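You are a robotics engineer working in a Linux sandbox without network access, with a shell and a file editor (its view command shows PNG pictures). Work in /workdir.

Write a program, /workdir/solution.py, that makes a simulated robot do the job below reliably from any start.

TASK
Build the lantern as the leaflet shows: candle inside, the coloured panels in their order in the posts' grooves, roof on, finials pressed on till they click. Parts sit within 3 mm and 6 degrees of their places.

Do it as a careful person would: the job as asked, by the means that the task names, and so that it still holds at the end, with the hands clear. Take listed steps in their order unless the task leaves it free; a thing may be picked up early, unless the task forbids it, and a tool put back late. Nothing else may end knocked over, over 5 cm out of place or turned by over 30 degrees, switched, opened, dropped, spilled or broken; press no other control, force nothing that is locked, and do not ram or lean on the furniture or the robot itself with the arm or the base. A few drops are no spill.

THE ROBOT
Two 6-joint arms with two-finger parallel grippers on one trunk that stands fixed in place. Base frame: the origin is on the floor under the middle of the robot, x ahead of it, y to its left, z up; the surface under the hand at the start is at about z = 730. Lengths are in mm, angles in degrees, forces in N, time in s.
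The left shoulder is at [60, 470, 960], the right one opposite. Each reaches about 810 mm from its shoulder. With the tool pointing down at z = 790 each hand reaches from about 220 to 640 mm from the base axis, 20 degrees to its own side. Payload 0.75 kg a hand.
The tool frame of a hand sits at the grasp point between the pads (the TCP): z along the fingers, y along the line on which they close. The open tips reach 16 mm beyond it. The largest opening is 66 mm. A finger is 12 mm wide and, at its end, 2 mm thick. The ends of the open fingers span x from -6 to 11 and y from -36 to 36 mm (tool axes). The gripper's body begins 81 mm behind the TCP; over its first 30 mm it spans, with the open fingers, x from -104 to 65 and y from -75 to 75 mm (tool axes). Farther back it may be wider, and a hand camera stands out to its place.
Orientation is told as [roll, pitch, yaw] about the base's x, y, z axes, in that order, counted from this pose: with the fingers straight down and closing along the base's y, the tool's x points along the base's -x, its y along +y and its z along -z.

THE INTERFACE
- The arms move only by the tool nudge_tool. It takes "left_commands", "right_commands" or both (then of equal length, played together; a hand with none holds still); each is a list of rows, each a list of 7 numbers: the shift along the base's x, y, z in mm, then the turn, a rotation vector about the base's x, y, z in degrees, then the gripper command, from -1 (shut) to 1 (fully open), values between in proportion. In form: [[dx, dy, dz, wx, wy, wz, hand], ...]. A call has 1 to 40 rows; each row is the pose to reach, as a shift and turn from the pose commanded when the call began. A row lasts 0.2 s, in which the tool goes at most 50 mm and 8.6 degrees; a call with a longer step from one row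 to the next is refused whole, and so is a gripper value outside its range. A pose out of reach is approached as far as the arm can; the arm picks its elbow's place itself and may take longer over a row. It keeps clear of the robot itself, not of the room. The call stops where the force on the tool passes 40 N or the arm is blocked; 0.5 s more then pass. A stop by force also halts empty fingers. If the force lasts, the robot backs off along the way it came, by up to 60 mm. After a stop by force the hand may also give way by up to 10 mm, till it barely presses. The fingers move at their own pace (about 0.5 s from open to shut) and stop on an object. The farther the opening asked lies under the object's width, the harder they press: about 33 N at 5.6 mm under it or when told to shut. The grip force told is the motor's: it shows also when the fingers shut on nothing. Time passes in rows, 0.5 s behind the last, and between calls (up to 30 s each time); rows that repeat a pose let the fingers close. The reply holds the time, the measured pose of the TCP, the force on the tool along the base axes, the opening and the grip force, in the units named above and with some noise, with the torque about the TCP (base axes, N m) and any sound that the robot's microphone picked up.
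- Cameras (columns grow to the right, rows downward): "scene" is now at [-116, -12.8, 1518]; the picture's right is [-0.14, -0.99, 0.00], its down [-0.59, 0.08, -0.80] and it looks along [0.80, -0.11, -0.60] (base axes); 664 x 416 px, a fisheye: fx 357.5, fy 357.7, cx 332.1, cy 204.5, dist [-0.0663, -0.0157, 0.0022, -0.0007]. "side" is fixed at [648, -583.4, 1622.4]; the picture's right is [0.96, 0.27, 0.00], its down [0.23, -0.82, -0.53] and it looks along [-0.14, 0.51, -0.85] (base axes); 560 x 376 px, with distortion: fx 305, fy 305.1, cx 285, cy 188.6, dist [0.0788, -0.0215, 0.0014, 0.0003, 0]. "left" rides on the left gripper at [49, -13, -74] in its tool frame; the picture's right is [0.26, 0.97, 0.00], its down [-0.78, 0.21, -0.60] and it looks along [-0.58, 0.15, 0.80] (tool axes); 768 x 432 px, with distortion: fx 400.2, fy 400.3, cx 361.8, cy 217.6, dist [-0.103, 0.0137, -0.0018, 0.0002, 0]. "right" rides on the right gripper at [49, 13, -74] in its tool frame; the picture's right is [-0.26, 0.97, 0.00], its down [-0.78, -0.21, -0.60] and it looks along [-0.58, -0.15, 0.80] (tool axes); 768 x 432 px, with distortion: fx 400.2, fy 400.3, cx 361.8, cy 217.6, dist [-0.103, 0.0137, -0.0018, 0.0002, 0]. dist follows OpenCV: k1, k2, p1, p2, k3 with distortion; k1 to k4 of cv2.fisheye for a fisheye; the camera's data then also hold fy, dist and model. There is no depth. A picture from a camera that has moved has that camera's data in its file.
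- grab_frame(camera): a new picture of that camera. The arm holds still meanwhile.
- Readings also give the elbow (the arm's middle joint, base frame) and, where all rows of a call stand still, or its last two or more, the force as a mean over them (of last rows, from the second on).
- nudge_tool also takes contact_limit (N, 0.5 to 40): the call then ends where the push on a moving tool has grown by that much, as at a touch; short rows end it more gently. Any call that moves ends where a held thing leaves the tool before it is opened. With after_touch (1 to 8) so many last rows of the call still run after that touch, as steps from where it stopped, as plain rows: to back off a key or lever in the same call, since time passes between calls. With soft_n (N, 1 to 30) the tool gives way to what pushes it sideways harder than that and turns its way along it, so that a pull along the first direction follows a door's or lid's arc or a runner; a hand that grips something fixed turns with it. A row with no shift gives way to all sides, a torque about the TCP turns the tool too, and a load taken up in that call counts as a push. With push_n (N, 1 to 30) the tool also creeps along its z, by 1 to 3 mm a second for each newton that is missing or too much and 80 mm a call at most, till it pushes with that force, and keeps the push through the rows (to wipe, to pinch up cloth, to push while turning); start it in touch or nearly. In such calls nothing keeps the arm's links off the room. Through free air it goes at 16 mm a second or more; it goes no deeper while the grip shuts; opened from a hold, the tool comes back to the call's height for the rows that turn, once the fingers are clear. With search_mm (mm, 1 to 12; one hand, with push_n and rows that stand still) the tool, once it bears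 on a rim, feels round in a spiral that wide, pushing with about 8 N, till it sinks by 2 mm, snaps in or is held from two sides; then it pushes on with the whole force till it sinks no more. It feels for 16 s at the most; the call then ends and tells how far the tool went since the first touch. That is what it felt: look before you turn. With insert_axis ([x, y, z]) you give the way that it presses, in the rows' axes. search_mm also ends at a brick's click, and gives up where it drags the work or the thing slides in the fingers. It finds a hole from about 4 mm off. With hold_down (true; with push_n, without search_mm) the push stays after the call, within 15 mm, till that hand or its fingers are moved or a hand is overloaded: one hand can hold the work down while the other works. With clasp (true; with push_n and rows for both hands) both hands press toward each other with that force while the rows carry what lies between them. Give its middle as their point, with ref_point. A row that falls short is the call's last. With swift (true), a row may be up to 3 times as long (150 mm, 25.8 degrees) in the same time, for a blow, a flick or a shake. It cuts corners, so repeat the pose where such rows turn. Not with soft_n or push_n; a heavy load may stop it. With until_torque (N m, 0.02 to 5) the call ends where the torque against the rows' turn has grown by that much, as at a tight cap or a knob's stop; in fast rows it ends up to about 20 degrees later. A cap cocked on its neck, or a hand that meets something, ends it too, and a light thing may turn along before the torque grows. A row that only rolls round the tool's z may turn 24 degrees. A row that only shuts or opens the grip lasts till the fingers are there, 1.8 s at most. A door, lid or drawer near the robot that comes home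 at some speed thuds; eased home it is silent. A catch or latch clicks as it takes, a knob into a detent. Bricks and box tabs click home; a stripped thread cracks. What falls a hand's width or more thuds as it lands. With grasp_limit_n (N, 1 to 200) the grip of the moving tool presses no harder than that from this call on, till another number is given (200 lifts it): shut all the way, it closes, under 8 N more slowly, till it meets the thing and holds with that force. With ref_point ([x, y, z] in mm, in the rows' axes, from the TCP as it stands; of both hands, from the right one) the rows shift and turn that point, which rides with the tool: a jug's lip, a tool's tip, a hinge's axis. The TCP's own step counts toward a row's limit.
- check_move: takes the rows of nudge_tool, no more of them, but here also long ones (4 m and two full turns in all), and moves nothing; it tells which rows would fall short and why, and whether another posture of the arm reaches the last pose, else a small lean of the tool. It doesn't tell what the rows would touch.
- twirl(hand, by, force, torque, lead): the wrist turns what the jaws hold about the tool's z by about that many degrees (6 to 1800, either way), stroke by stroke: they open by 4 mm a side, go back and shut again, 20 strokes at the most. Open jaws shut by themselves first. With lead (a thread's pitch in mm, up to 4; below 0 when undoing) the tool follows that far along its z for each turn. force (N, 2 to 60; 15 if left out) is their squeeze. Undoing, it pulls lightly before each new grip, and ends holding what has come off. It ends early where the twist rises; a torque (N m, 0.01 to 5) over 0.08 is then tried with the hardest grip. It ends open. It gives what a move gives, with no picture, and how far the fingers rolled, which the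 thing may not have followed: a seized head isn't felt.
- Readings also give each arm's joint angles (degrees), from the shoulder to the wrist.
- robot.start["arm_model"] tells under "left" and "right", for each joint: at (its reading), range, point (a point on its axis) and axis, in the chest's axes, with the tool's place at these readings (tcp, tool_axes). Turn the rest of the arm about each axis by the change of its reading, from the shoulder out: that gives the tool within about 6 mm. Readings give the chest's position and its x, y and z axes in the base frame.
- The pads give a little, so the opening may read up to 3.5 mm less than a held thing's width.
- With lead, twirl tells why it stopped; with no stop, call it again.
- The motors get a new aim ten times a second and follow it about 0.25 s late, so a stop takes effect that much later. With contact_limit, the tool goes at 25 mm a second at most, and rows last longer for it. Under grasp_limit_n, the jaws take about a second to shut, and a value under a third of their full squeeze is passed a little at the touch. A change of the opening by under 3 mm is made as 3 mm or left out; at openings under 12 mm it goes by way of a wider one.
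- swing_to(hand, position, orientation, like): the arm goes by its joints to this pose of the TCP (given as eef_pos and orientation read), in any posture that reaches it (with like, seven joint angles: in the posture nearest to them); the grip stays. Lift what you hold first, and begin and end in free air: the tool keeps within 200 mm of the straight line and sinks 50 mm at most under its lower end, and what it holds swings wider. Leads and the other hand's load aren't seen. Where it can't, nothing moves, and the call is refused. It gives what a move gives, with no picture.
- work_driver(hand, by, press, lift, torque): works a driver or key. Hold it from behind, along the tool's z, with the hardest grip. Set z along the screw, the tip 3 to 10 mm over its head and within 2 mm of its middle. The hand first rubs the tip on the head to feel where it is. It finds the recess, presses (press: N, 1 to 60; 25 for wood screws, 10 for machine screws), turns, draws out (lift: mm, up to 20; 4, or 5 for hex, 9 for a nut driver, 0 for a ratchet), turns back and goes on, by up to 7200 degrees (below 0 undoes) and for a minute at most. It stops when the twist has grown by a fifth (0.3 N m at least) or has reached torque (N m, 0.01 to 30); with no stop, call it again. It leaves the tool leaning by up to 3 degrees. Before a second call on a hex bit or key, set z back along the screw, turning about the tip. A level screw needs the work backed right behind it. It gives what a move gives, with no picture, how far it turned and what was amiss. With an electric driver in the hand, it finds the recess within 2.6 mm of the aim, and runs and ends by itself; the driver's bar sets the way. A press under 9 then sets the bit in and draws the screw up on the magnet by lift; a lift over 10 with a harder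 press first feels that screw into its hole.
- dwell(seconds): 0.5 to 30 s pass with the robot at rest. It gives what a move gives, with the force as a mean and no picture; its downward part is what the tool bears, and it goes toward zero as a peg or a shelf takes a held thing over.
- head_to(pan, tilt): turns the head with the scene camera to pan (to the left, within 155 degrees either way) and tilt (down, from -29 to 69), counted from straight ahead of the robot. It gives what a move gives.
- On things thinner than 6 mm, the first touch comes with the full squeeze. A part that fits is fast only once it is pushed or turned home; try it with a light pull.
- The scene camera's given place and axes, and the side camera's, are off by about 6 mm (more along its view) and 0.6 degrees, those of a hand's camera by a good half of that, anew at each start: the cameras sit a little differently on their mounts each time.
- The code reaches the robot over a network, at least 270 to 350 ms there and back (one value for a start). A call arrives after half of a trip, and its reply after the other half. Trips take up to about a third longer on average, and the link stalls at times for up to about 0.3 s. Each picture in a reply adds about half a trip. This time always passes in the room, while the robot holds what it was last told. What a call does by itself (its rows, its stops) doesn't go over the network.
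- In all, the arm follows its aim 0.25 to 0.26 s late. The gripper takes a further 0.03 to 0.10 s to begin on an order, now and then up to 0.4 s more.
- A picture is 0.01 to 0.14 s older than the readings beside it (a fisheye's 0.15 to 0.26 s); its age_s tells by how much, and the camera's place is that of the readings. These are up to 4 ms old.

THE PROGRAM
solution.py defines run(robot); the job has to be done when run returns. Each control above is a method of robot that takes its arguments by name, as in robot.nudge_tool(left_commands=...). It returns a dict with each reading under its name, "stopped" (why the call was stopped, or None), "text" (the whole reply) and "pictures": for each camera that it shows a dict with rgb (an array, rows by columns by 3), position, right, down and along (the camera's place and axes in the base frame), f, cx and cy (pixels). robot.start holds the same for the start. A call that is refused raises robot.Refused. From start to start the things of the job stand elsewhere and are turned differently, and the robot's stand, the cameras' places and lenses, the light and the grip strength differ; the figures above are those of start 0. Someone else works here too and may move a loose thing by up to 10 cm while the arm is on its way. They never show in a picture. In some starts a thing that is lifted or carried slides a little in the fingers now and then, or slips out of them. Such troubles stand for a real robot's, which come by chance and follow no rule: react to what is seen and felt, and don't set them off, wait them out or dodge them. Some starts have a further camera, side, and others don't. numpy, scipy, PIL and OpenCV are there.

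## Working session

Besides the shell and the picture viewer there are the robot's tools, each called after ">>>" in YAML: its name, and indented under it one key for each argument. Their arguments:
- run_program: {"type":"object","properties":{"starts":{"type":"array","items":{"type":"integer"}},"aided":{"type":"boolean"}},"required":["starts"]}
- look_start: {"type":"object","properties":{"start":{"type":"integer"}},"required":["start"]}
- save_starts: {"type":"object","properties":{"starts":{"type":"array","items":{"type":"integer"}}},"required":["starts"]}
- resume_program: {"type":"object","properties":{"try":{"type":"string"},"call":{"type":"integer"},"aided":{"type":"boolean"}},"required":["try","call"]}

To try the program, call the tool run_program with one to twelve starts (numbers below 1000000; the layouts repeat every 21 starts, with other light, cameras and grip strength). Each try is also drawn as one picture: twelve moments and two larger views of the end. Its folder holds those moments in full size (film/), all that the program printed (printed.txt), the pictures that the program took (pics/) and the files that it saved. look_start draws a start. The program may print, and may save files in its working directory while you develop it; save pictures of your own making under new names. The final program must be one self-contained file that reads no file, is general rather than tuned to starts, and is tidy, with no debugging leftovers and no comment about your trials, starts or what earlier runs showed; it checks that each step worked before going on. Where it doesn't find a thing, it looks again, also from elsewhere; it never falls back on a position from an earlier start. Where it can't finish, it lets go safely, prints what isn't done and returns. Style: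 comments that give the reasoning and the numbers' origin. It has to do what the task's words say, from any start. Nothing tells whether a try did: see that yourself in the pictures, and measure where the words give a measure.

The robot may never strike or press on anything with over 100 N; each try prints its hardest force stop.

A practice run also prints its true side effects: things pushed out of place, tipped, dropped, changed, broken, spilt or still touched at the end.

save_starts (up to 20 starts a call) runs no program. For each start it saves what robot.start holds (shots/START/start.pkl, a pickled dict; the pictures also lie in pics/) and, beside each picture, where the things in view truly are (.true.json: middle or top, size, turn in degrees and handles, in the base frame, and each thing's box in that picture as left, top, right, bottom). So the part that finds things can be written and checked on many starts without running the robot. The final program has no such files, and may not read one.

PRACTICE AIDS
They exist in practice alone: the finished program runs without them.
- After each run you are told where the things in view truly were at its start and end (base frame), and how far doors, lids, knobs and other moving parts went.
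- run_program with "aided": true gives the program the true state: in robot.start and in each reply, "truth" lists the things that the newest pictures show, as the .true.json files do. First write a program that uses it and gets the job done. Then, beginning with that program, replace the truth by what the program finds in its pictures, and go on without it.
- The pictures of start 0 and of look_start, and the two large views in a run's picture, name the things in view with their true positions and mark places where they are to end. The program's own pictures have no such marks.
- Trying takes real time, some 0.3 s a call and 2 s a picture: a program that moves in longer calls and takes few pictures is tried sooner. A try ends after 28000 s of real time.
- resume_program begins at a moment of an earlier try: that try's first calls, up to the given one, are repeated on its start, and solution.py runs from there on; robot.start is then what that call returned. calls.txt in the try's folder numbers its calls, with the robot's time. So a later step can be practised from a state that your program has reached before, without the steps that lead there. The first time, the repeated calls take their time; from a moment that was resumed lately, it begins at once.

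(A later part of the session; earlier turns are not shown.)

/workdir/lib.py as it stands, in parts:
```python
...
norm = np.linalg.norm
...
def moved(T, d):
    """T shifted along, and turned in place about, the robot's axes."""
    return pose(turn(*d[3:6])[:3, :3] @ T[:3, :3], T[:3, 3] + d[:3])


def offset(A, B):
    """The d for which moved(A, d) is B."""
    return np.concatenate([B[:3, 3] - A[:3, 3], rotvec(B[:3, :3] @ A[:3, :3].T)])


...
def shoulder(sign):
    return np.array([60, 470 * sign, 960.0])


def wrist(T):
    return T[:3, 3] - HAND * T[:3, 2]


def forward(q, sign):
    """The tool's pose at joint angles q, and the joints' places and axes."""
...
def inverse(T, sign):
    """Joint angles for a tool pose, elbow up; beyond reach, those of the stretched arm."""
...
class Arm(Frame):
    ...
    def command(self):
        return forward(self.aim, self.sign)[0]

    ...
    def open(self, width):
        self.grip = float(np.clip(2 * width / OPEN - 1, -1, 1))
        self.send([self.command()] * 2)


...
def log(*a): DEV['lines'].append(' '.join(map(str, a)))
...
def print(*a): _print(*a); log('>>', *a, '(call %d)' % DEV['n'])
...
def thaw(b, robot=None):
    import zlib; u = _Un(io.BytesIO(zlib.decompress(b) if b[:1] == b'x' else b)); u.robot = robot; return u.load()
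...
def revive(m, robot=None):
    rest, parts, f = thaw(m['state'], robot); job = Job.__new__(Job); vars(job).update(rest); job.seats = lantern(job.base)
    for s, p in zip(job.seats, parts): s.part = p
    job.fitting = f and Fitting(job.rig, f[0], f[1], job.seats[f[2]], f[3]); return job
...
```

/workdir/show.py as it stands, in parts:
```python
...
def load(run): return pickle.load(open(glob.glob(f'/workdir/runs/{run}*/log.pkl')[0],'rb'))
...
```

View /workdir/runs/042_start153/film.png

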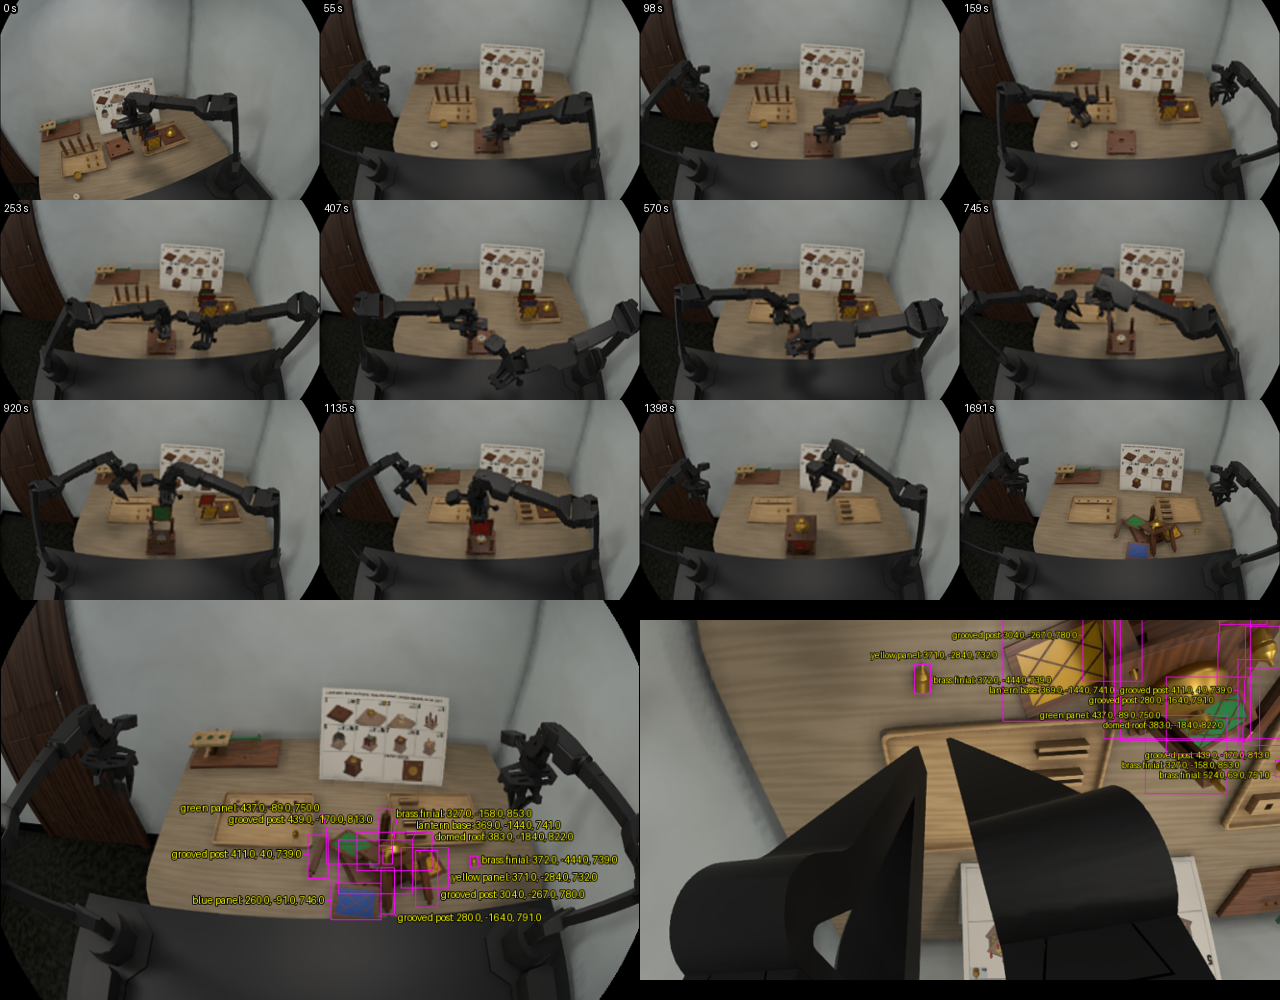

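```bash
cd /workdir && cat q.py; python3 q.py 042_start153 846 861 right; sed -n 1088,1104p runs/042_start153/dev.txt | cut -c1-170
```

```text
import sys,pickle,glob,numpy as np
np.set_printoptions(suppress=True,linewidth=200,precision=1)
L=pickle.load(open(glob.glob(f'runs/{sys.argv[1]}*/log.pkl')[0],'rb'))
a,b=int(sys.argv[2]),int(sys.argv[3]); side=sys.argv[4]
for c in L['calls']:
    if a<=c['n']<=b and side+'_eef_pos' in c['r']:
        r=c['r']; k=c['kw']; rows=k.get(side+'_commands')
        tr=[t for t in r.get('truth') or [] if 'base' in t['name']]
        print(c['n'],c['name'],(len(rows),np.array(rows[0]),np.array(rows[-1])) if rows else list(k)[:1],np.array(r[side+'_eef_pos']),np.array(r[side+'_orientation']),np.array(r[side+'_contact_force']),r[side+'_opening'],[(t['centre'],t['yaw']) for t in tr])
846 nudge_tool (2, array([ 0. ,  0. ,  0. ,  0. ,  0. ,  0. , -0.7]), array([ 0. ,  0. ,  0. ,  0. ,  0. ,  0. , -0.7])) [ 310.5 -420.6 1032.4] [ 1.1 -2.2 12.4] [4.1 1.  1.4] 8.8 [([318.0, -8.0, 741.0], -92.0)]
847 nudge_tool (14, array([ 3.5,  0.8, -6.2, -0.3,  1.4, -0.1, -0.7]), array([-42.3, 366.3, -75.3,  -2.8,   2.7,  47.5,  -0.7])) [268.3 -57.4 957.4] [ 0.3  1.5 59.9] [-3.8 -6.7 -1. ] 8.8 [([318.0, -8.0, 741.0], -92.0)]
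849 nudge_tool (2, array([-0.2, -1.4, 13.4,  1.5, -0.6,  0.1, -0.7]), array([ 0. ,  0.1, 10.5,  2.6, -0.9,  0.2, -0.7])) [268.2 -55.  954. ] [ 0.5  0.2 60.3] [4.3 9.1 0.5] 8.8 [([318.0, -8.0, 741.0], -92.0)]
850 nudge_tool (4, array([  0.2,  -0.2, -15.3,  -1.7,   0.8,  -0.1,  -0.7]), array([  0.6,  -1.1, -37.7,  -1.7,   1. ,  -0.5,  -0.7])) [266.3 -55.8 935. ] [ 0.9 -0.2 60.1] [1.  0.7 2.6] 8.8 [([318.0, -8.0, 741.0], -92.0)]
851 nudge_tool (1, array([ 2.8,  1.9, -1.5,  0. ,  0. ,  0. , -0.7]), array([ 2.8,  1.9, -1.5,  0. ,  0. ,  0. , -0.7])) [267.  -56.3 929.1] [ 0.9  0.4 59.9] [-2.6 -4.5  1. ] 8.8 [([318.0, -8.0, 741.0], -92.0)]
852 nudge_tool (1, array([ 1.3,  1.1,  2.4,  0. ,  0. ,  0. , -0.7]), array([ 1.3,  1.1,  2.4,  0. ,  0. ,  0. , -0.7])) [269.  -54.  931.3] [ 0.9  0.  59.8] [-4.1 -7.3 -1.3] 8.8 [([318.0, -8.0, 741.0], -92.0)]
853 nudge_tool (3, array([-1.1, -0.9, -2.2, -0.2,  0.1,  0.1, -0.7]), array([ -2.6,  -1.9, -13.9,  -0.6,  -0.1,   0.4,  -0.7])) [267.9 -54.7 921.4] [ 0.5  0.2 59.8] [0.7 1.4 2.6] 8.8 [([318.0, -8.0, 741.0], -92.0)]
854 nudge_tool (1, array([ 1.6, -1.2, -1.9,  0. ,  0. ,  0. , -0.7]), array([ 1.6, -1.2, -1.9,  0. ,  0. ,  0. , -0.7])) [267.5 -54.9 919.2] [ 0.5  0.2 59.8] [1.  1.2 3.1] 8.8 [([318.0, -8.0, 741.0], -92.0)]
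855 nudge_tool (1, array([ 0.4, -0.2, -4. ,  0. ,  0. ,  0. , -0.7]), array([ 0.4, -0.2, -4. ,  0. ,  0. ,  0. , -0.7])) [268.4 -54.8 916.5] [ 0.5  0.  59.9] [0.2 1.6 5.8] 9.1 [([318.0, -8.0, 741.0], -92.0)]
856 nudge_tool (1, array([-0.1, -0.2, -4. ,  0. ,  0. ,  0. , -0.7]), array([-0.1, -0.2, -4. ,  0. ,  0. ,  0. , -0.7])) [269.5 -54.4 916.1] [ 0.6 -0.3 60.4] [ 0.2  3.  10.3] 9.3 [([318.0, -8.0, 741.0], -92.0)]
857 nudge_tool (1, array([-0.8, -0.5, -4. ,  0. ,  0. ,  0. , -0.7]), array([-0.8, -0.5, -4. ,  0. ,  0. ,  0. , -0.7])) [268.9 -56.8 906.2] [ 0.4  0.2 60.4] [0.6 1.5 6.7] 16.4 [([318.0, -8.0, 741.0], -92.0)]
858 nudge_tool (3, array([ 0.2,  0.3,  4. ,  0. ,  0. ,  0. , -0.7]), array([ 0.5,  0.9, 12. ,  0. ,  0. ,  0. , -0.7])) [268.  -58.1 909.1] [ 0.5  0.9 60.2] [-3.3 -5.5 -5.2] 16.4 [([318.0, -8.0, 741.0], -92.0)]
859 nudge_tool (9, array([-1. ,  1. ,  8.8,  1.2, -0.7,  0.2, -0.7]), array([-1.5, -0.1, 53.7,  1.2, -0.7,  0.1, -0.7])) [267.8 -56.9 943.7] [ 0.3  2.1 60.2] [ 1.8  2.5 -8. ] 16.3 [([318.0, -9.0, 741.0], -92.0)]
860 nudge_tool (14, array([ 1. , -2.5, -2.1, -0.4,  0.2, -0.2, -0.7]), array([  36.9, -367.4,   72.2,    0.9,   -1.6,  -48.5,   -0.7])) [ 352.4 -295.5 1028.6] [ 0.4 -1.1 30.4] [0.  0.  0.4] 9.2 [([369.0, -144.0, 741.0], -69.0)]
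861 nudge_tool (6, array([-7. , -3.1,  0.8, -0.3, -1.4, -0.1, -0.7]), array([ -49.3, -128.3,    8.8,   -0.3,   -2.1,  -18.7,   -0.7])) [ 305.2 -423.1 1037.2] [-0.6 -2.9 12. ] [5.2 1.5 1.1] 9.2 [([369.0, -144.0, 741.0], -69.0)]
== call 845 t 1535: press_home finial
   pic 175 finial: True found 0.82 surprise 0.6 n 79 move [ 0.7  0.1  0.  -0.   0.2 -0. ] 
   [call 857] heard snap stopped None
  PRESS [ 2  2  1  3  2  0  3  3  6 10  7 -2 -2] clicks 2
== call 859 t 1557: take finial
  plan finial [465.  72. 736.] -> [364.  42. 875.] left lean 0 pads [ 0.  0. 13.] yaws -30 -62 2.4s
   [call 860] heard pop, thud stopped stopped in row 10 (right hand): the held thing left the tool; the commanded pose is now the measured one
   pic 176 finial: True found 0.96 surprise 1.2 n 84 move [-2.2  1.3  0.6 -0.2  0.2 -0. ] 
   pic 176 finial: True found 0.97 surprise 0.8 n 79 move [-0.3  0.1 -0.6  0.   0.1  0. ] 
   pic 177 finial: True found 0.93 surprise 1.3 n 87 move [ 0.5 -2.3 -0.3 -0.3 -0.2  0. ] 
  grip 16.3 33.1 call 880
   steer off [ 100.5   28.2 -126.6    0.6   -0.2   31.7] h -126.6 a 104.4 F [-1.5  1.6 -3.5] call 881
   steer off [ 103.    26.4 -113.1    0.5   -0.1   31.7] h -113.1 a 106.3 F [-1.9  0.7 -4.6] call 882
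   steer off [ 103.6   25.9 -100.6   -0.1   -0.5   31.9] h -100.6 a 106.8 F [11.5 -9.9 -1.9] call 883
== call 883 t 1599: press_home finial
   pic 178 finial: False found 0.21 surprise 4.9 n 61 move [-3.4 -8.1 -0.5 -0.1  0.1 -0. ] 
   pic 178 finial: False found 0.35 surprise 5.1 n 56 move [ -3.8 -15.3  -3.4   1.6  -1.   -0. ] 
```

```bash
cd /workdir && grep -n '^==\|^>>\|heard\|PRESS\|plan\|SEARCH' runs/042_start158/dev.txt | sed -n '1,95p' | grep -v 'SEARCH pic 0' | cut -c1-190 | head -70
```

```text
1:== call 0 t 0: fetch_base 
22:   [call 21] heard None stopped stopped in row 6 (right hand): the force on the tool passed its limit at 40 N (the readings are from after the stop); the commanded pose is now the measure
24:>> Trouble: the base is not where it was (call 23)
25:== call 23 t 45: fetch_base 
26:   [call 24] heard None stopped stopped in row 2 (right hand): the held thing left the tool; the commanded pose is now the measured one
27:>> Trouble: the right arm fell short (stopped in row 2 (right hand): the held thing left the tool; the commanded pose is now the measured one) (call 24)
28:== call 24 t 47: fetch_base 
29:== call 27 t 53: fetch_base 
32:>> Trouble: the base is not where it was (call 30)
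33:== call 30 t 57: fetch_base 
34:  SEARCH pic 5 base [515. -77. 730.] err [-3.  4.  0.] yaw -5 true -94.0 tilt 0 [1.07]
39:== call 64 t 113: fetch_base 
45:== call 75 t 140: take holder
46:  plan holder [454. 217. 734.] -> [316. -11. 738.] left lean 0 pads [ 0.  0. 26.] yaws -30 -60 1.2s
55:== call 89 t 162: set_in holder
96:== call 118 t 212: take candle
97:  plan candle [362. 217. 733.] -> [317. -11. 761.] left lean 0 pads [ 0.  0. 17.] yaws -45 -60 0.9s
104:== call 135 t 236: set_in candle
162:== call 161 t 283: take post
171:  plan post [589. 255. 757.] -> [267.  39. 752.] left lean 10 pads [ 0.  0. 95.] yaws 0 -1 0.9s
180:== call 183 t 346: set_in post
224:== call 210 t 400: take post
225:  plan post [593. 133. 755.] -> [266. -61. 751.] left lean 25 pads [ 0.  0. 95.] yaws 0 -1 0.5s
237:== call 229 t 427: set_in post
283:== call 261 t 487: take post
284:  plan post [595.  74. 758.] -> [370.  39. 752.] left lean 30 pads [ 0.  0. 80.] yaws 0 -92 0.2s
292:== call 279 t 513: set_in post
380:== call 339 t 622: take post
381:  plan post [593. 195. 756.] -> [365. -57. 752.] left lean 15 pads [ 0.  0. 80.] yaws -89 -1 0.1s
388:== call 352 t 642: set_in post
436:== call 388 t 702: take blue panel
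437:  plan blue panel [ 512. -281.  734.] -> [316.  45. 752.] right lean 25 pads [  0.   0. 105.] yaws 87 -1 0.0s
447:== call 406 t 729: set_in blue panel
544:== call 455 t 810: take green panel
545:  plan green panel [ 603. -286.  735.] -> [365.  -4. 752.] right lean 15 pads [  0.   0. 105.] yaws 88 89 0.0s
553:== call 477 t 843: set_in green panel
554:>> Trouble: the right arm fell short (out of reach) (call 478)
555:== call 478 t 846: set_in green panel
562:   [call 486] heard None stopped stopped in row 26 (right hand): the force on the tool passed its limit at 40 N (the readings are from after the stop); the commanded pose is now the meas
577:== call 499 t 893: set_in green panel
687:== call 560 t 986: take yellow panel
688:  plan yellow panel [ 472. -280.  737.] -> [314. -54. 752.] right lean 0 pads [ 0.  0. 97.] yaws 88 0 0.0s
691:>> Trouble: the yellow panel is not where it was (call 563)
692:== call 563 t 990: take yellow panel
693:  SEARCH pic 122 yellow panel [ 519. -250.  734.] err [ 4.  0. -2.] yaw 80 true -95.0 tilt 5 [0.67]
694:  plan yellow panel [ 519. -250.  734.] -> [314. -54. 752.] right lean 0 pads [  0.   0. 105.] yaws 80 0 0.0s
702:== call 585 t 1024: set_in yellow panel
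828:== call 651 t 1130: take red panel
829:  plan red panel [ 559. -283.  736.] -> [264.  -3. 752.] right lean 0 pads [ 0.  0. 97.] yaws 88 89 0.0s
832:>> Trouble: the red panel is not where it was (call 654)
833:== call 654 t 1135: take red panel
834:  SEARCH pic 140 red panel [ 608. -269.  734.] err [ 5.  0. -1.] yaw 80 true -95.0 tilt 5 [1.03]
835:  plan red panel [ 608. -269.  734.] -> [264.  -3. 752.] right lean 15 pads [ 0.  0. 97.] yaws 80 89 0.0s
843:== call 684 t 1180: set_in red panel
939:== call 740 t 1278: take roof
940:  plan roof [ 530. -422.  733.] -> [313.  -4. 866.] right lean 0 pads [ 0.  0. 54.] yaws -4 90 0.1s
943:>> Trouble: the roof is not where it was (call 743)
944:== call 743 t 1284: take roof
945:  SEARCH pic 154 roof [ 566. -404.  735.] err [-1.  1. -2.] yaw -7 true -95.0 tilt 0 [0.74]
946:  plan roof [ 566. -404.  735.] -> [313.  -4. 866.] right lean 0 pads [ 0.  0. 54.] yaws -7 90 0.1s
954:== call 765 t 1318: set_in roof
1131:== call 820 t 1410: take finial
1132:  plan finial [472. 126. 740.] -> [364.  45. 876.] left lean 0 pads [ 0.  0. 13.] yaws -45 -60 11.7s
1143:== call 841 t 1450: set_in finial
1205:== call 871 t 1508: press_home finial
1207:   [call 884] heard snap stopped None
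1208:   [call 885] heard None stopped stopped in row 3 (left hand): the held thing left the tool; the commanded pose is now the measured one
1209:  PRESS [ 1  0  2  0  0  0  2  3  3  3 10 13  0  1  0] clicks 1
1210:== call 887 t 1531: take finial
1211:  plan finial [523. 125. 740.] -> [264.  47. 875.] left lean 5 pads [ 0.  0. 13.] yaws -45 -61 6.8s
```

```bash
cd /workdir && sed -n '17,36p' runs/042_start158/dev.txt | cut -c1-150; python3 q.py 042_start158 12 25 right | cut -c1-260; sed -n '553,577p' runs/042_start158/dev.txt | cut -c1-150;  python3 q.py 042_start158 476 490 right | cut -c1-260
```

```text
  SEARCH pic 0 finial [468.  70. 734.] err [-5.  2. -2.] yaw -0 true -90.0 tilt 0 [0.95, 0.78, 0.73, 0.65]
   pic 1 fingers: True found 0.99 surprise 2.4 n 120 move [ 5.5 -0.3 -0.1  0.4  0.4 -0.3] 
   pic 1 base: True found 0.94 surprise 1.1 n 484 move [ 6.  -2.5 -2.  -0.5  0.9  1.1] 
   pic 2 base: True found 0.86 surprise 0.7 n 364 move [-0.7  0.7  0.2  0.1  0.1  0.1] 
   pic 3 base: True found 0.98 surprise 0.7 n 157 move [ 0.4 -0.5 -0.4  0.1 -0.1 -0.1] 
   [call 21] heard None stopped stopped in row 6 (right hand): the force on the tool passed its limit at 40 N (the readings are from after the stop); 
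  grip 11.1 33.1 call 23
>> Trouble: the base is not where it was (call 23)
== call 23 t 45: fetch_base 
   [call 24] heard None stopped stopped in row 2 (right hand): the held thing left the tool; the commanded pose is now the measured one
>> Trouble: the right arm fell short (stopped in row 2 (right hand): the held thing left the tool; the commanded pose is now the measured one) (call 2
== call 24 t 47: fetch_base 
== call 27 t 53: fetch_base 
   pic 4 base: False found 0.24 surprise 4.8 n 527 move [ 9.6 13.4 -0.7 -0.2 -3.1  3.1] 
   pic 4 base: False found 0.25 surprise 3.5 n 504 move [ 1.4 20.1  6.6  0.  -1.9  3.3] 
>> Trouble: the base is not where it was (call 30)
== call 30 t 57: fetch_base 
  SEARCH pic 5 base [515. -77. 730.] err [-3.  4.  0.] yaw -5 true -94.0 tilt 0 [1.07]
   pic 6 base: True found 0.94 surprise 0.4 n 474 move [ 1.3 -0.3 -0.4 -0.1  0.1  0.9] 
   pic 7 base: True found 0.88 surprise 1.3 n 351 move [-0.8 -0.4  0.7 -0.1  0.1 -0. ] 
13 nudge_tool (3, array([ 2.6, -1.4,  0.6,  0.2, -0.1, -0.1,  1. ]), array([  3.3,  -4.1, -10.8,   0.6,   1.1,  -0.7,   1. ])) [ 557.1 -147.9  789.9] [-0.6 -8.9 -6.4] [-11.8  -8.    1.3] 66.0 [([516.0, -90.0, 741.0], -96.0)]
14 nudge_tool (2, array([0.1, 1.9, 2. , 0. , 0. , 0. , 1. ]), array([0.3, 3.9, 4. , 0. , 0. , 0. , 1. ])) [ 560.4 -145.7  793.7] [-0.4 -9.  -6.6] [-12.   -8.9   1.6] 66.0 [([516.0, -90.0, 741.0], -96.0)]
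15 nudge_tool (4, array([ 0.5, -1.3, -1.1, -0. ,  0. , -0. ,  1. ]), array([  3.7,  -4. , -24. ,   0.1,  -0.1,   0.2,   1. ])) [ 563.5 -146.   773.7] [-0.1 -9.2 -6.7] [2.  1.9 3.6] 66.0 [([516.0, -90.0, 741.0], -96.0)]
16 nudge_tool (1, array([-0.6, -1. , -1.5,  0. ,  0. ,  0. ,  1. ]), array([-0.6, -1. , -1.5,  0. ,  0. ,  0. ,  1. ])) [ 562.9 -146.7  770.6] [-0.1 -9.2 -6.6] [3.4 2.5 2.1] 66.0 [([516.0, -90.0, 741.0], -96.0)]
17 nudge_tool (3, array([ 1.1,  0.8,  0.2,  0.1, -0.2,  0.1,  1. ]), array([  3.2,   0.3, -11.1,   0. ,  -0.1,   0.3,   1. ])) [ 566.8 -144.8  768.5] [ 0.4 -9.6 -5.7] [-13.8  -8.2  10. ] 65.7 [([516.0, -90.0, 741.0], -96.0)]
18 nudge_tool (3, array([-1. , -1.1, -3.6, -0.2,  0.3, -0.3,  1. ]), array([ -3. ,  -3.3, -10.8,  -0.7,   0.8,  -1. ,   1. ])) [ 567.8 -144.2  767.8] [ 0.8 -9.9 -6.5] [-8.7 -3.5 16.6] 65.4 [([516.0, -90.0, 741.0], -96.0)]
19 nudge_tool (2, array([-1.6, -1.7, -4.3, -0.5,  0.5, -0. ,  1. ]), array([-3.2, -3.4, -8.5, -1. ,  1. , -0.1,  1. ])) [ 567.7 -144.3  767.9] [ 0.5 -9.8 -6.8] [-14.2  -8.   20.1] 65.7 [([516.0, -90.0, 741.0], -96.0)]
20 nudge_tool (2, array([-1.1, -1.3, -2.6,  0. ,  0. ,  0. ,  1. ]), array([-2.3, -2.6, -5.3,  0. ,  0. ,  0. ,  1. ])) [ 567.8 -144.2  767.6] [  0.8 -10.2  -6.7] [ 3.  4. 27.] 65.4 [([516.0, -90.0, 741.0], -96.0)]
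21 nudge_tool (6, array([-1.2, -0.9, -4.4, -0.3,  0.4,  0.1,  1. ]), array([ -6.9,  -5.7, -26.2,  -1.8,   2.6,   0.3,   1. ])) [ 568.3 -143.7  768.1] [  0.7 -10.1  -6.5] [7.1 5.1 2.8] 65.7 [([516.0, -90.0, 741.0], -96.0)]
22 nudge_tool (1, array([-1.1, -3.9, -2.9,  0. ,  0. ,  0. ,  1. ]), array([-1.1, -3.9, -2.9,  0. ,  0. ,  0. ,  1. ])) [ 568.3 -143.9  767.7] [  1.1 -10.5  -6.6] [12.2  8.4  5.1] 66.0 [([516.0, -90.0, 741.0], -96.0)]
23 nudge_tool (2, array([ 0.,  0.,  0.,  0.,  0.,  0., -1.]), array([ 0.,  0.,  0.,  0.,  0.,  0., -1.])) [ 569.8 -149.8  767.5] [  0.6 -10.6  -6.5] [10.1  5.3  5.5] 11.1 [([518.0, -81.0, 741.0], -94.0)]
24 nudge_tool (2, array([ 8.5,  2.8, 16.2,  0.8, -1.5,  0.2, -1. ]), array([ 8.5,  2.8, 16.2,  0.8, -1.5,  0.2, -1. ])) [ 570.8 -148.4  770.6] [  0.8 -10.6  -6.5] [ 8.2  5.5 -0.5] 0.0 [([518.0, -81.0, 741.0], -94.0)]
25 nudge_tool (2, array([ 4.5,  2.2,  6.4,  0.5, -0.4,  0.2, -1. ]), array([ 4.5,  2.2,  6.4,  0.5, -0.4,  0.2, -1. ])) [ 574.2 -145.7  777.1] [  1.4 -11.1  -6.6] [-9.3 -5.  -0.3] 0.0 [([518.0, -81.0, 741.0], -94.0)]
== call 477 t 843: set_in green panel
>> Trouble: the right arm fell short (out of reach) (call 478)
== call 478 t 846: set_in green panel
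   steer off [ 233.7 -278.5  190.8    1.2   -4.2   -1.8] h 191.9 a 364.5 F [-4.9  0.3 -0.5] call 479
   steer off [ 234.8 -279.8  191.4    1.    -4.3   -2.4] h 192.3 a 366.4 F [-5.3 -1.5 -0.8] call 480
   steer off [ 234.8 -279.7  191.5    1.    -4.3   -2.4] h 192.4 a 366.4 F [-4.1 -1.8 -0.4] call 481
   steer off [ 233.6 -280.4  193.5    0.9   -4.3   -2.5] h 194.3 a 366.2 F [-3.8 -2.1 -1.4] call 482
   steer off [ 232.9 -280.2  196.7    1.    -4.5   -2.2] h 197.6 a 365.5 F [-3.4 -0.3 -0.5] call 483
   steer off [ 232.2 -280.   200.1    1.1   -4.7   -2.2] h 201.1 a 364.9 F [-2.4 -0.4  0.9] call 484
   [call 486] heard None stopped stopped in row 26 (right hand): the force on the tool passed its limit at 40 N (the readings are from after the stop)
   steer off [ 119.3 -306.5    2.4   14.6  -27.7   -3.7] h 14.2 a 330.3 F [-1.2 -1.   3.3] call 486
   steer off [ 232.  -277.9   18.3    1.6   -4.3   -2.4] h 19.6 a 363.2 F [-13.7  -2.2  -1.6] call 487
   steer off [ 236.8 -276.5   32.2    1.2   -4.6   -1.8] h 33.2 a 365.0 F [-8.7 -1.2 -4.2] call 488
   steer off [ 236.8 -277.5   40.1    1.2   -4.3   -1.6] h 41.1 a 365.6 F [-3.2  1.8 -3.6] call 489
   steer off [ 236.7 -278.4   49.3    1.2   -4.6   -1.9] h 50.3 a 366.4 F [11.7  3.8 -1.1] call 490
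   steer off [ 237.2 -278.1   59.2    1.2   -4.7   -1.9] h 60.2 a 366.5 F [-2.   0.2 -6. ] call 491
   steer off [ 237.5 -278.3   71.8    1.2   -4.9   -1.8] h 72.9 a 366.8 F [-0.9 -0.7 -4.5] call 492
   steer off [ 237.6 -278.4   84.2    1.2   -5.    -1.8] h 85.3 a 366.9 F [-1.2 -0.3 -4.3] call 493
   steer off [ 237.5 -278.4   95.9    1.2   -5.    -1.8] h 97.0 a 366.9 F [-0.3 -0.9 -5.1] call 494
   steer off [ 237.4 -278.4  108.5    1.2   -5.    -2. ] h 109.5 a 366.9 F [-0.8  0.2 -4.1] call 495
   steer off [ 236.8 -278.3  121.1    1.2   -5.1   -2. ] h 122.2 a 366.5 F [-0.7 -0.4 -4.4] call 496
   steer off [ 237.2 -277.7  136.1    1.4   -5.5   -2. ] h 137.4 a 366.3 F [-2.  -0.6 -5. ] call 497
   steer off [ 238.  -279.2  156.7    1.2   -5.8   -2.1] h 157.8 a 368.0 F [-13.9  -3.   -6.1] call 498
   steer off [ 236.5 -278.   168.1    1.2   -4.9   -2.3] h 169.1 a 366.2 F [-16.2  -4.4  -6. ] call 499
== call 499 t 893: set_in green panel
476 nudge_tool (3, array([-0. , -0.6,  4. ,  0. ,  0. ,  0. , -1. ]), array([-0.1, -1.8, 12. ,  0. ,  0. ,  0. , -1. ])) [ 598.1 -289.6  868.2] [ -0.6 -15.2  88.7] [-1.8  0.4 -4.7] 2.7 [([315.0, -6.0, 741.0], -91.0)]
477 nudge_tool (3, array([-1.4,  0.6,  3.3, -0. , -0.1,  0.3, -1. ]), array([-4.2,  1.9,  9.8, -0.1, -0.4,  0.8, -1. ])) [ 597.6 -289.4  883.4] [ -1.4 -15.1  89.1] [ 9.6  3.7 -2.2] 2.7 [([315.0, -6.0, 741.0], -91.0)]
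478 nudge_tool (20, array([ 1.8,  0.3,  2.3,  0.1, -0.4, -0. , -1. ]), array([-231.4,  278.7,  134.2,    2. ,    3.1,    2.3,   -1. ])) [ 591.4 -289.8 1057.3] [ -4.  -16.1  90.1] [-5.9 -1.1 -1.8] 2.7 [([315.0, -6.0, 741.0], -91.0)]
479 nudge_tool (2, array([ 1.4,  0.5, -2.3, -0.2,  0.9, -0.1, -1. ]), array([ 2.7,  1. , -4.5, -0.3,  1.7, -0.1, -1. ])) [ 590.1 -290.1 1055.3] [ -3.4 -16.1  90.1] [-4.9  0.3 -0.5] 2.7 [([315.0, -6.0, 741.0], -91.0)]
480 nudge_tool (1, array([ 2. ,  0.6,  1.6,  0. ,  0. ,  0. , -1. ]), array([ 2. ,  0.6,  1.6,  0. ,  0. ,  0. , -1. ])) [ 590.9 -291.  1055.8] [ -3.5 -15.9  89.6] [-5.3 -1.5 -0.8] 2.7 [([315.0, -6.0, 741.0], -91.0)]
481 nudge_tool (3, array([ 0.2,  0.4,  4. ,  0.1, -0.2,  0.1, -1. ]), array([ 0.5,  1.2, 11.9,  0.2, -0.5,  0.4, -1. ])) [ 590.9 -291.  1055.9] [ -3.5 -15.9  89.6] [-4.1 -1.8 -0.4] 2.7 [([315.0, -6.0, 741.0], -91.0)]
482 nudge_tool (3, array([ 0.5,  0.5,  3.7,  0. ,  0. ,  0. , -1. ]), array([ 1.4,  1.6, 11.2,  0. ,  0. ,  0. , -1. ])) [ 589.7 -291.4 1057.9] [ -3.5 -15.8  89.5] [-3.8 -2.1 -1.4] 2.7 [([315.0, -6.0, 741.0], -91.0)]
483 nudge_tool (3, array([ 0.5,  0.6,  4. ,  0.1, -0.2,  0.1, -1. ]), array([ 1.6,  1.9, 11.9,  0.3, -0.5,  0.4, -1. ])) [ 588.7 -291.5 1061.1] [ -3.7 -15.9  89.8] [-3.4 -0.3 -0.5] 2.7 [([315.0, -6.0, 741.0], -91.0)]
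484 nudge_tool (5, array([-0.2, -0.3,  4.1,  0.1, -0.2, -0. , -1. ]), array([-1. , -1.7, 20.4,  0.4, -1.1, -0.1, -1. ])) [ 587.8 -291.5 1064.5] [ -3.9 -16.   89.9] [-2.4 -0.4  0.9] 2.7 [([315.0, -6.0, 741.0], -91.0)]
485 nudge_tool (40, array([-2.8, -0.7, -4. ,  0.2, -0.3, -0. , -1. ]), array([-112.8,  -29.6, -162. ,    7.4,  -10. ,   -0.3,   -1. ])) [ 470.9 -321.3  892.8] [-13.2 -22.9  93. ] [ 8.8  1.2 -1.2] 2.7 [([315.0, -6.0, 741.0], -91.0)]
486 nudge_tool (40, array([-2.8, -0.7, -4. ,  0.2, -0.3, -0. , -1. ]), array([-112.8,  -29.6, -162. ,    7.4,  -10. ,   -0.3,   -1. ])) [ 435.7 -338.2  853. ] [-30.9 -28.7  98. ] [-1.2 -1.   3.3] 2.7 [([315.0, -6.0, 741.0], -91.0)]
487 nudge_tool (34, array([ 4.6,  1.4,  1. , -0.4,  0.7,  0. , -1. ]), array([155.3,  49.1,  34.1, -13.1,  23.9,   1.5,  -1. ])) [ 588.7 -289.4  883.1] [ -3.4 -16.7  89. ] [-13.7  -2.2  -1.6] 3.0 [([315.0, -6.0, 741.0], -91.0)]
488 nudge_tool (7, array([ 0.8,  0.1,  4.3,  0. , -0.3,  0.1, -1. ]), array([ 5.7,  1. , 30.4,  0.1, -2.4,  0.4, -1. ])) [ 592.8 -287.4  896.9] [ -3.8 -16.3  89.7] [-8.7 -1.2 -4.2] 3.0 [([315.0, -6.0, 741.0], -91.0)]
489 nudge_tool (3, array([ 0.1, -1.4,  4. ,  0. ,  0. ,  0. , -1. ]), array([ 0.3, -4.3, 12. ,  0. ,  0. ,  0. , -1. ])) [ 593.3 -288.4  904.9] [ -3.5 -16.3  89.9] [-3.2  1.8 -3.6] 3.0 [([315.0, -6.0, 741.0], -91.0)]
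490 nudge_tool (3, array([-1.3,  0.5,  3.2, -0. , -0. , -0.1, -1. ]), array([-4. ,  1.5,  9.7, -0. , -0.1, -0.2, -1. ])) [ 592.7 -289.3  914. ] [ -3.8 -16.3  89.7] [11.7  3.8 -1.1] 3.0 [([315.0, -6.0, 741.0], -91.0)]
```

```bash
cd /workdir && python3 q.py 042_start158 5 13 right | cut -c1-40,130-260; python3 - <<'E'
from lib import *
import pickle
L=pickle.load(open('runs/042_start158/log.pkl','rb'))
print([(p['i'],p['n'],[(t['centre']) for t in (p['truth'] or []) if 'base' in t['name']]) for p in L['pics'][:5]])
c=[c for c in L['calls'] if c['n']==478][0]
print([(k,v) for k,v in c['r'].items() if 'reach' in k or 'joint' in k and 'right' in k])
m=[m for m in L['marks'] if m['n']==477][-1]
class R: pass
job=revive(m,None); arm=job.rig.right
print('aim',arm.aim,'q',arm.q,'sag',arm.sag,'lag',arm.lag)
C=arm.command()
for row in c['kw']['right_commands'][:12]:
    T=moved(C,np.array(row[:6])); print(T[:3,3].round(),round(norm(wrist(T)-shoulder(-1)),1),inverse(T,-1).round(1))
import glob
n=0
for f in glob.glob('runs/04[02]_*/log.pkl'):
    L=pickle.load(open(f,'rb'))
    for c in L['calls']:
        if any('out of reach' in k for k in c['r']): print(f,c['n'],[ (k,v) for k,v in c['r'].items() if 'reach' in k])
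E
```

```text
5 head_to ['pan'] [ 304.  -420.  1037.3]
7 nudge_tool (14, array([ 2.7,  0.6, -7. ])) [ 455.3 -113.7  868.3] [-1.  -9.2 15.5] [-6.7 -6.2 -0.5] 66.0 [([569.0, -105.0, 741.0], -97.0)]
9 nudge_tool (8, array([ 2.2, -1.2, -0.407.8 -148.   840.2] [ 1.4 -8.9 44.6] [-7.5 -5.2  1.2] 66.0 [([569.0, -105.0, 741.0], -97.0)]
11 nudge_tool (13, array([ 2.9,  2.1, 18 557.8 -144.   806.2] [ -0.5 -10.4  -5.7] [2.  0.2 1.9] 66.0 [([569.0, -105.0, 741.0], -97.0)]
13 nudge_tool (3, array([ 2.6, -1.4,  0.557.1 -147.9  789.9] [-0.6 -8.9 -6.4] [-11.8  -8.    1.3] 66.0 [([516.0, -90.0, 741.0], -96.0)]
[(0, 6, [[569.0, -105.0, 741.0]]), (1, 8, [[569.0, -105.0, 741.0]]), (2, 10, [[569.0, -105.0, 741.0]]), (3, 12, [[569.0, -105.0, 741.0]]), (4, 30, [[518.0, -81.0, 741.0]])]
[('right_joint angles', [13.6, 48.5, 0.0, 14.8, 15.4, 108.2, -70.1]), ('right hand out of reach, approached as far as the arm can', 'row 7 (row 7: the arm is stretched; short by 9.0 mm and 0.0 degrees)'), ("right joints allow a turn about the tool's z of", [240.0, -100.0])]
aim [ 13.99  40.03  61.73  13.68  69.71 -79.42] q [ 13.59  44.42  56.36  14.79  74.46 -78.71] sag [ 0.31 -2.32  5.05 -0.56 -5.12 -0.79] lag [ 0.09 -0.95  0.2  -0.04  0.1   0.12]
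[ 597. -291.  900.] 548.9 [ 14.   40.   61.3  13.7  69.7 -79.4]
[ 600. -289.  926.] 558.3 [ 14.   39.7  56.9  13.6  74.4 -78.3]
[ 600. -288.  953.] 567.0 [ 13.9  39.3  52.5  13.5  79.  -77.2]
[ 599. -289.  980.] 574.8 [ 13.9  38.9  48.1  13.5  83.6 -76. ]
[ 595. -290. 1006.] 581.7 [ 13.9  38.6  43.7  13.4  88.3 -74.9]
[ 590. -292. 1032.] 587.8 [ 13.9  38.2  39.3  13.3  92.9 -73.8]
[ 583. -294. 1057.] 593.0 [ 13.8  37.9  34.8  13.3  97.6 -72.7]
[ 572. -264. 1055.] 591.4 [ 17.3  37.3  36.3  12.9  96.5 -69.7]
[ 560. -237. 1055.] 590.2 [ 20.6  36.7  37.4  12.5  95.6 -66.8]
[ 547. -210. 1055.] 588.9 [ 23.8  36.1  38.4  12.1  94.7 -63.8]
[ 531. -183. 1055.] 587.6 [ 27.1  35.5  39.5  11.6  93.8 -60.9]
[ 515. -158. 1055.] 586.2 [ 30.4  34.9  40.5  11.2  92.9 -57.9]
runs/042_start153/log.pkl 906 [('left hand out of reach, approached as far as the arm can', 'row 2 (row 2: joint 5 at its end (1 is at the shoulder); short by 4.0 mm and 0.0 degrees)')]
runs/042_start153/log.pkl 907 [('left hand out of reach, approached as far as the arm can', 'row 2 (row 2: joint 5 at its end (1 is at the shoulder); short by 6.0 mm and 0.0 degrees)')]
runs/042_start153/log.pkl 908 [('left hand out of reach, approached as far as the arm can', 'row 2 (row 2: joint 5 at its end (1 is at the shoulder); short by 6.0 mm and 0.0 degrees)')]
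runs/042_start153/log.pkl 909 [('left hand out of reach, approached as far as the arm can', 'row 1 (row 1: joint 5 at its end (1 is at the shoulder); short by 3.0 mm and 0.0 degrees)')]
runs/042_start153/log.pkl 910 [('left hand out of reach, approached as far as the arm can', 'row 1 (row 1: joint 5 at its end (1 is at the shoulder); short by 4.0 mm and 0.0 degrees)')]
runs/042_start153/log.pkl 911 [('left hand out of reach, approached as far as the arm can', 'row 1 (row 1: joint 5 at its end (1 is at the shoulder); short by 4.0 mm and 0.0 degrees)')]
runs/042_start153/log.pkl 912 [('left hand out of reach, approached as far as the arm can', 'row 2 (row 2: joint 5 at its end (1 is at the shoulder); short by 7.0 mm and 1.0 degrees)')]
runs/042_start153/log.pkl 913 [('left hand out of reach, approached as far as the arm can', 'row 1 (row 1: joint 5 at its end (1 is at the shoulder); short by 4.0 mm and 1.0 degrees)')]
runs/042_start153/log.pkl 914 [('left hand out of reach, approached as far as the arm can', 'row 1 (row 1: joint 5 at its end (1 is at the shoulder); short by 3.0 mm and 0.0 degrees)')]
runs/042_start153/log.pkl 915 [('left hand out of reach, approached as far as the arm can', 'row 1 (row 1: joint 5 at its end (1 is at the shoulder); short by 3.0 mm and 0.0 degrees)')]
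runs/042_start153/log.pkl 916 [('left hand out of reach, approached as far as the arm can', 'row 1 (row 1: joint 5 at its end (1 is at the shoulder); short by 3.0 mm and 0.0 degrees)')]
runs/042_start153/log.pkl 917 [('left hand out of reach, approached as far as the arm can', 'row 1 (row 1: joint 5 at its end (1 is at the shoulder); short by 3.0 mm and 0.0 degrees)')]
runs/042_start153/log.pkl 918 [('left hand out of reach, approached as far as the arm can', 'row 1 (row 1: joint 5 at its end (1 is at the shoulder); short by 4.0 mm and 1.0 degrees)')]
runs/042_start153/log.pkl 919 [('left hand out of reach, approached as far as the arm can', 'row 1 (row 1: joint 5 at its end (1 is at the shoulder); short by 4.0 mm and 1.0 degrees)')]
runs/042_start153/log.pkl 920 [('left hand out of reach, approached as far as the arm can', 'row 1 (row 1: joint 5 at its end (1 is at the shoulder); short by 3.0 mm and 0.0 degrees)')]
runs/042_start153/log.pkl 921 [('left hand out of reach, approached as far as the arm can', 'row 2 (row 2: joint 5 at its end (1 is at the shoulder); short by 7.0 mm and 1.0 degrees)')]
runs/042_start153/log.pkl 922 [('left hand out of reach, approached as far as the arm can', 'row 1 (row 1: joint 5 at its end (1 is at the shoulder); short by 3.0 mm and 0.0 degrees)')]
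runs/042_start153/log.pkl 923 [('left hand out of reach, approached as far as the arm can', 'row 2 (row 2: joint 5 at its end (1 is at the shoulder); short by 6.0 mm and 1.0 degrees)')]
runs/042_start153/log.pkl 924 [('left hand out of reach, approached as far as the arm can', 'row 1 (row 1: joint 5 at its end (1 is at the shoulder); short by 3.0 mm and 1.0 degrees)')]
runs/042_start158/log.pkl 478 [('right hand out of reach, approached as far as the arm can', 'row 7 (row 7: the arm is stretched; short by 9.0 mm and 0.0 degrees)')]
runs/042_start158/log.pkl 479 [('right hand out of reach, approached as far as the arm can', 'row 2 (row 2: the arm is stretched; short by 4.0 mm and 1.0 degrees)')]
runs/042_start158/log.pkl 481 [('right hand out of reach, approached as far as the arm can', 'row 1 (row 1: the arm is stretched; short by 6.0 mm and 0.0 degrees)')]
runs/042_start158/log.pkl 482 [('right hand out of reach, approached as far as the arm can', 'row 2 (row 2: the arm is stretched; short by 6.0 mm and 0.0 degrees)')]
runs/042_start158/log.pkl 483 [('right hand out of reach, approached as far as the arm can', 'row 2 (row 2: the arm is stretched; short by 6.0 mm and 0.0 degrees)')]
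runs/042_start158/log.pkl 484 [('right hand out of reach, approached as far as the arm can', 'row 2 (row 2: the arm is stretched; short by 5.0 mm and 0.0 degrees)')]
```

```bash
cd /workdir && python3 - <<'E'
from lib import *
import pickle
np.set_printoptions(precision=1)
for run in '042_start158','042_start154':
    L=pickle.load(open('runs/%s/log.pkl'%run,'rb'))
    for p in L['pics'][1:8]+L['pics'][8::16]:
        rig=thaw(p['state'])
        print(run[-3:],p['n'],*[ '%s sag %s cart %s'%(a.side[0],a.sag,offset(forward(a.q,a.sign)[0],forward(a.q+a.sag,a.sign)[0])[:3].round()) for a in rig.arms])
E
```

```text
158 8 l sag [-0.   0.1  0.8 -0.8 -0.9 -0. ] cart [ 1.  3. -4.] r sag [-0.   0.1 -1.5 -0.1  0.6 -0.1] cart [4. 3. 6.]
158 10 l sag [-0.   0.1  0.8 -0.8 -0.9 -0. ] cart [ 1.  3. -4.] r sag [ 0.3 -0.1 -0.9 -1.  -0.3  0.4] cart [5. 4. 6.]
158 12 l sag [-0.   0.1  0.8 -0.8 -0.9 -0. ] cart [ 1.  3. -4.] r sag [-0.1  0.5 -2.   0.1  0.9 -0. ] cart [4. 2. 5.]
158 30 l sag [-0.   0.1  0.8 -0.8 -0.9 -0. ] cart [ 1.  3. -4.] r sag [ 0.1 -1.1  1.6 -0.2 -0.6 -0.1] cart [-3. -3.  2.]
158 35 l sag [ 0.2  0.1  0.7 -0.8 -0.9  0.2] cart [ 1.  2. -4.] r sag [-0.4 -0.2  2.8 -1.  -1.8 -0.6] cart [ -4.  -6. -14.]
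158 37 l sag [ 0.2  0.1  0.7 -0.8 -0.9  0.2] cart [ 1.  2. -4.] r sag [ 0.5  0.3  0.3 -0.8 -1.   0.9] cart [-0.  3. -4.]
158 39 l sag [ 0.2  0.1  0.7 -0.8 -0.9  0.2] cart [ 1.  2. -4.] r sag [ 0.6 -0.3  1.2 -1.5 -1.6  1.1] cart [-1.  1. -3.]
158 41 l sag [ 0.2  0.1  0.7 -0.8 -0.9  0.2] cart [ 1.  2. -4.] r sag [ 0.1 -0.3  0.8 -0.  -0.9  0.2] cart [-1.  1. -0.]
158 111 l sag [ 0.2 -1.2  0.3 -1.  -0.7  0.3] cart [ 3. -4. 10.] r sag [ 0.6 -1.5  3.5 -0.2 -4.5 -1.3] cart [-3.  1. -6.]
158 166 l sag [-0.1 -1.1  0.3 -0.4 -1.4  0.1] cart [4. 1. 9.] r sag [ 0.5 -0.6  3.2 -1.4 -1.7  0.9] cart [ -7.  -4. -14.]
158 232 l sag [ 0.  -1.6 -0.7 -0.2  0.4  0.2] cart [ 2. -4. 20.] r sag [ 1.1  0.6  2.2  4.  -4.  -4.6] cart [ -4.  -1. -11.]
158 294 l sag [ 0.2 -1.4  1.1  0.5 -2.3 -0.5] cart [ 3. -1.  8.] r sag [ 0.6  0.4  0.4 -0.4 -0.4  1.2] cart [-4. -0. -6.]
158 363 l sag [-0.1 -0.4 -0.8 -0.1  0.7 -0.2] cart [ 2. -1.  9.] r sag [ 0.9  0.8  2.1  4.7 -3.4 -5.4] cart [ -4.  -1. -12.]
158 439 l sag [ 0.4 -0.4  0.9  3.1 -1.7 -3. ] cart [ 1. -1.  0.] r sag [ 0.  -3.1  2.2  0.6 -1.   0.6] cart [-4. -3. 18.]
158 558 l sag [-0.2 -1.9  1.3  0.5 -1.4 -1.3] cart [ 2. -0. 12.] r sag [ 0.  -1.4  1.1  0.7 -0.8  0.2] cart [-2.  1.  8.]
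158 638 l sag [ 0.1 -2.4  2.1 -0.5 -1.9 -0.1] cart [-2.  4.  6.] r sag [ 0.2 -2.1  2.3  0.3 -2.5  0.8] cart [-2.  0.  6.]
158 738 l sag [ 0.3 -0.8  0.4 -0.8  0.2  0.8] cart [0. 1. 5.] r sag [-0.  -0.8  0.3  0.8 -0.8  0.1] cart [-1.  3.  6.]
158 796 l sag [-0.4 -2.1  1.5  0.8 -1.4 -1. ] cart [ 2.  1. 12.] r sag [ 0.1 -2.7  2.1  0.3 -1.5  0.6] cart [-3. -1. 14.]
158 854 l sag [ 0.1 -2.8  1.3 -0.9 -1.3  0.2] cart [ 2.  0. 19.] r sag [ 0.4 -2.3  2.   0.3 -1.   0.4] cart [-6.  0. 10.]
158 926 l sag [-0.1  0.4 -0.6  0.2 -0.2 -0.2] cart [ 1. -3. -0.] r sag [ 0.1 -2.7  2.3  0.2 -1.1  0.2] cart [-6. -3. 11.]
158 1039 l sag [ 0.1 -1.8  0.5 -0.2 -0.2  0.3] cart [-0.  0. 17.] r sag [-0.2 -0.1  0.2  0.5 -0.7 -0.5] cart [ 0.  1. -0.]
154 8 l sag [ 0.7  0.5  0.5 -0.8 -0.6  0.8] cart [ 1. -1. -5.] r sag [ 0.   0.5 -2.4 -0.6  0.9  0.2] cart [8. 5. 8.]
154 10 l sag [ 0.7  0.5  0.5 -0.8 -0.6  0.8] cart [ 1. -1. -5.] r sag [ 0.3 -0.2 -1.1 -1.1  0.1  0.8] cart [5. 4. 8.]
154 12 l sag [ 0.7  0.5  0.5 -0.8 -0.6  0.8] cart [ 1. -1. -5.] r sag [ 0.5 -0.9 -0.1 -1.2 -0.9  0.7] cart [4. 4. 9.]
154 33 l sag [ 0.7  0.5  0.5 -0.8 -0.6  0.8] cart [ 1. -1. -5.] r sag [ 0.2 -0.2 -0.6 -0.3  0.2  0.6] cart [0. 3. 5.]
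154 35 l sag [ 0.7  0.5  0.5 -0.8 -0.6  0.8] cart [ 1. -1. -5.] r sag [ 0.3 -0.2 -0.1 -1.5 -1.2  1.4] cart [4. 3. 2.]
154 38 l sag [ 0.2  0.6 -1.5 -0.3  0.2  0.2] cart [ 1. -7.  3.] r sag [ 0.7  0.4  0.6 -1.1 -0.4  1.1] cart [-0. -1. -5.]
154 40 l sag [ 0.6  0.  -0.2 -1.8 -1.6  2. ] cart [ 3. -4.  1.] r sag [ 0.7  0.4  0.6 -1.1 -0.4  1.1] cart [-0. -1. -5.]
154 43 l sag [ 0.8  0.7 -0.6 -1.9 -0.9  2.5] cart [ 4. -4. -2.] r sag [ 0.7  0.4  0.6 -1.1 -0.4  1.1] cart [-0. -1. -5.]
154 110 l sag [ 0.3 -0.4 -0.  -1.1 -0.6  0.6] cart [ 2. -3.  4.] r sag [ 0.8 -0.2 -0.2  1.1 -1.8 -0.7] cart [3. 3. 1.]
154 163 l sag [ 0.6 -0.3  0.2 -1.3 -1.3  1. ] cart [ 0. -4.  2.] r sag [ 0.3  0.7 -1.5  0.   0.5  0.1] cart [-1.  7.  2.]
154 223 l sag [-0.2 -0.3 -1.5  0.3  0.6 -0.1] cart [ 3. -4. 11.] r sag [ 0.2 -0.8  0.1  0.1 -1.6 -0.9] cart [6. 3. 3.]
154 297 l sag [ 0.4 -1.3  1.1 -0.9 -2.5  0.7] cart [ 5. -3.  8.] r sag [-0.3  0.4  0.9 -0.5 -0.3 -0.1] cart [-1. -3. -6.]
154 391 l sag [ 0.1 -1.4  0.9 -0.  -2.1 -0.9] cart [ 3. -2.  5.] r sag [-0.3 -1.3 -0.2  0.5 -0.1 -0.2] cart [ 2. -1. 13.]
154 478 l sag [ 0.4 -1.9  2.1  0.2 -3.1 -0.7] cart [ 2. -4.  6.] r sag [ 0.4 -0.8  0.2 -1.  -1.   0.8] cart [1. 2. 6.]
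154 565 l sag [ 0.6  0.1  1.  -1.1 -0.8  1. ] cart [-1.  1. -6.] r sag [ 0.4  0.3 -1.5 -1.3 -0.   1.2] cart [8. 3. 5.]
154 679 l sag [ 0.2  0.3 -0.2 -0.9  0.2  1.1] cart [ 0. -2.  0.] r sag [ 0.4 -1.5 -0.2 -1.  -0.   0.4] cart [ 0.  1. 15.]
154 743 l sag [ 0.5 -0.4 -0.3 -1.3 -0.4  0.8] cart [ 2. -3.  5.] r sag [ 0.5 -1.1  0.2 -0.6 -2.   0.3] cart [3. 4. 7.]
154 833 l sag [ 0.1  0.9 -3.  -0.7  1.9  0.6] cart [ 7. -4.  7.] r sag [ 0.  -0.   0.6 -1.  -0.6  0.4] cart [ 0. -3. -3.]
154 913 l sag [-0.2 -1.3  0.2  0.5 -0.  -0.4] cart [ 0.  1. 12.] r sag [ 0.6 -0.7  0.4 -1.4 -1.3  1.6] cart [0. 2. 4.]
```

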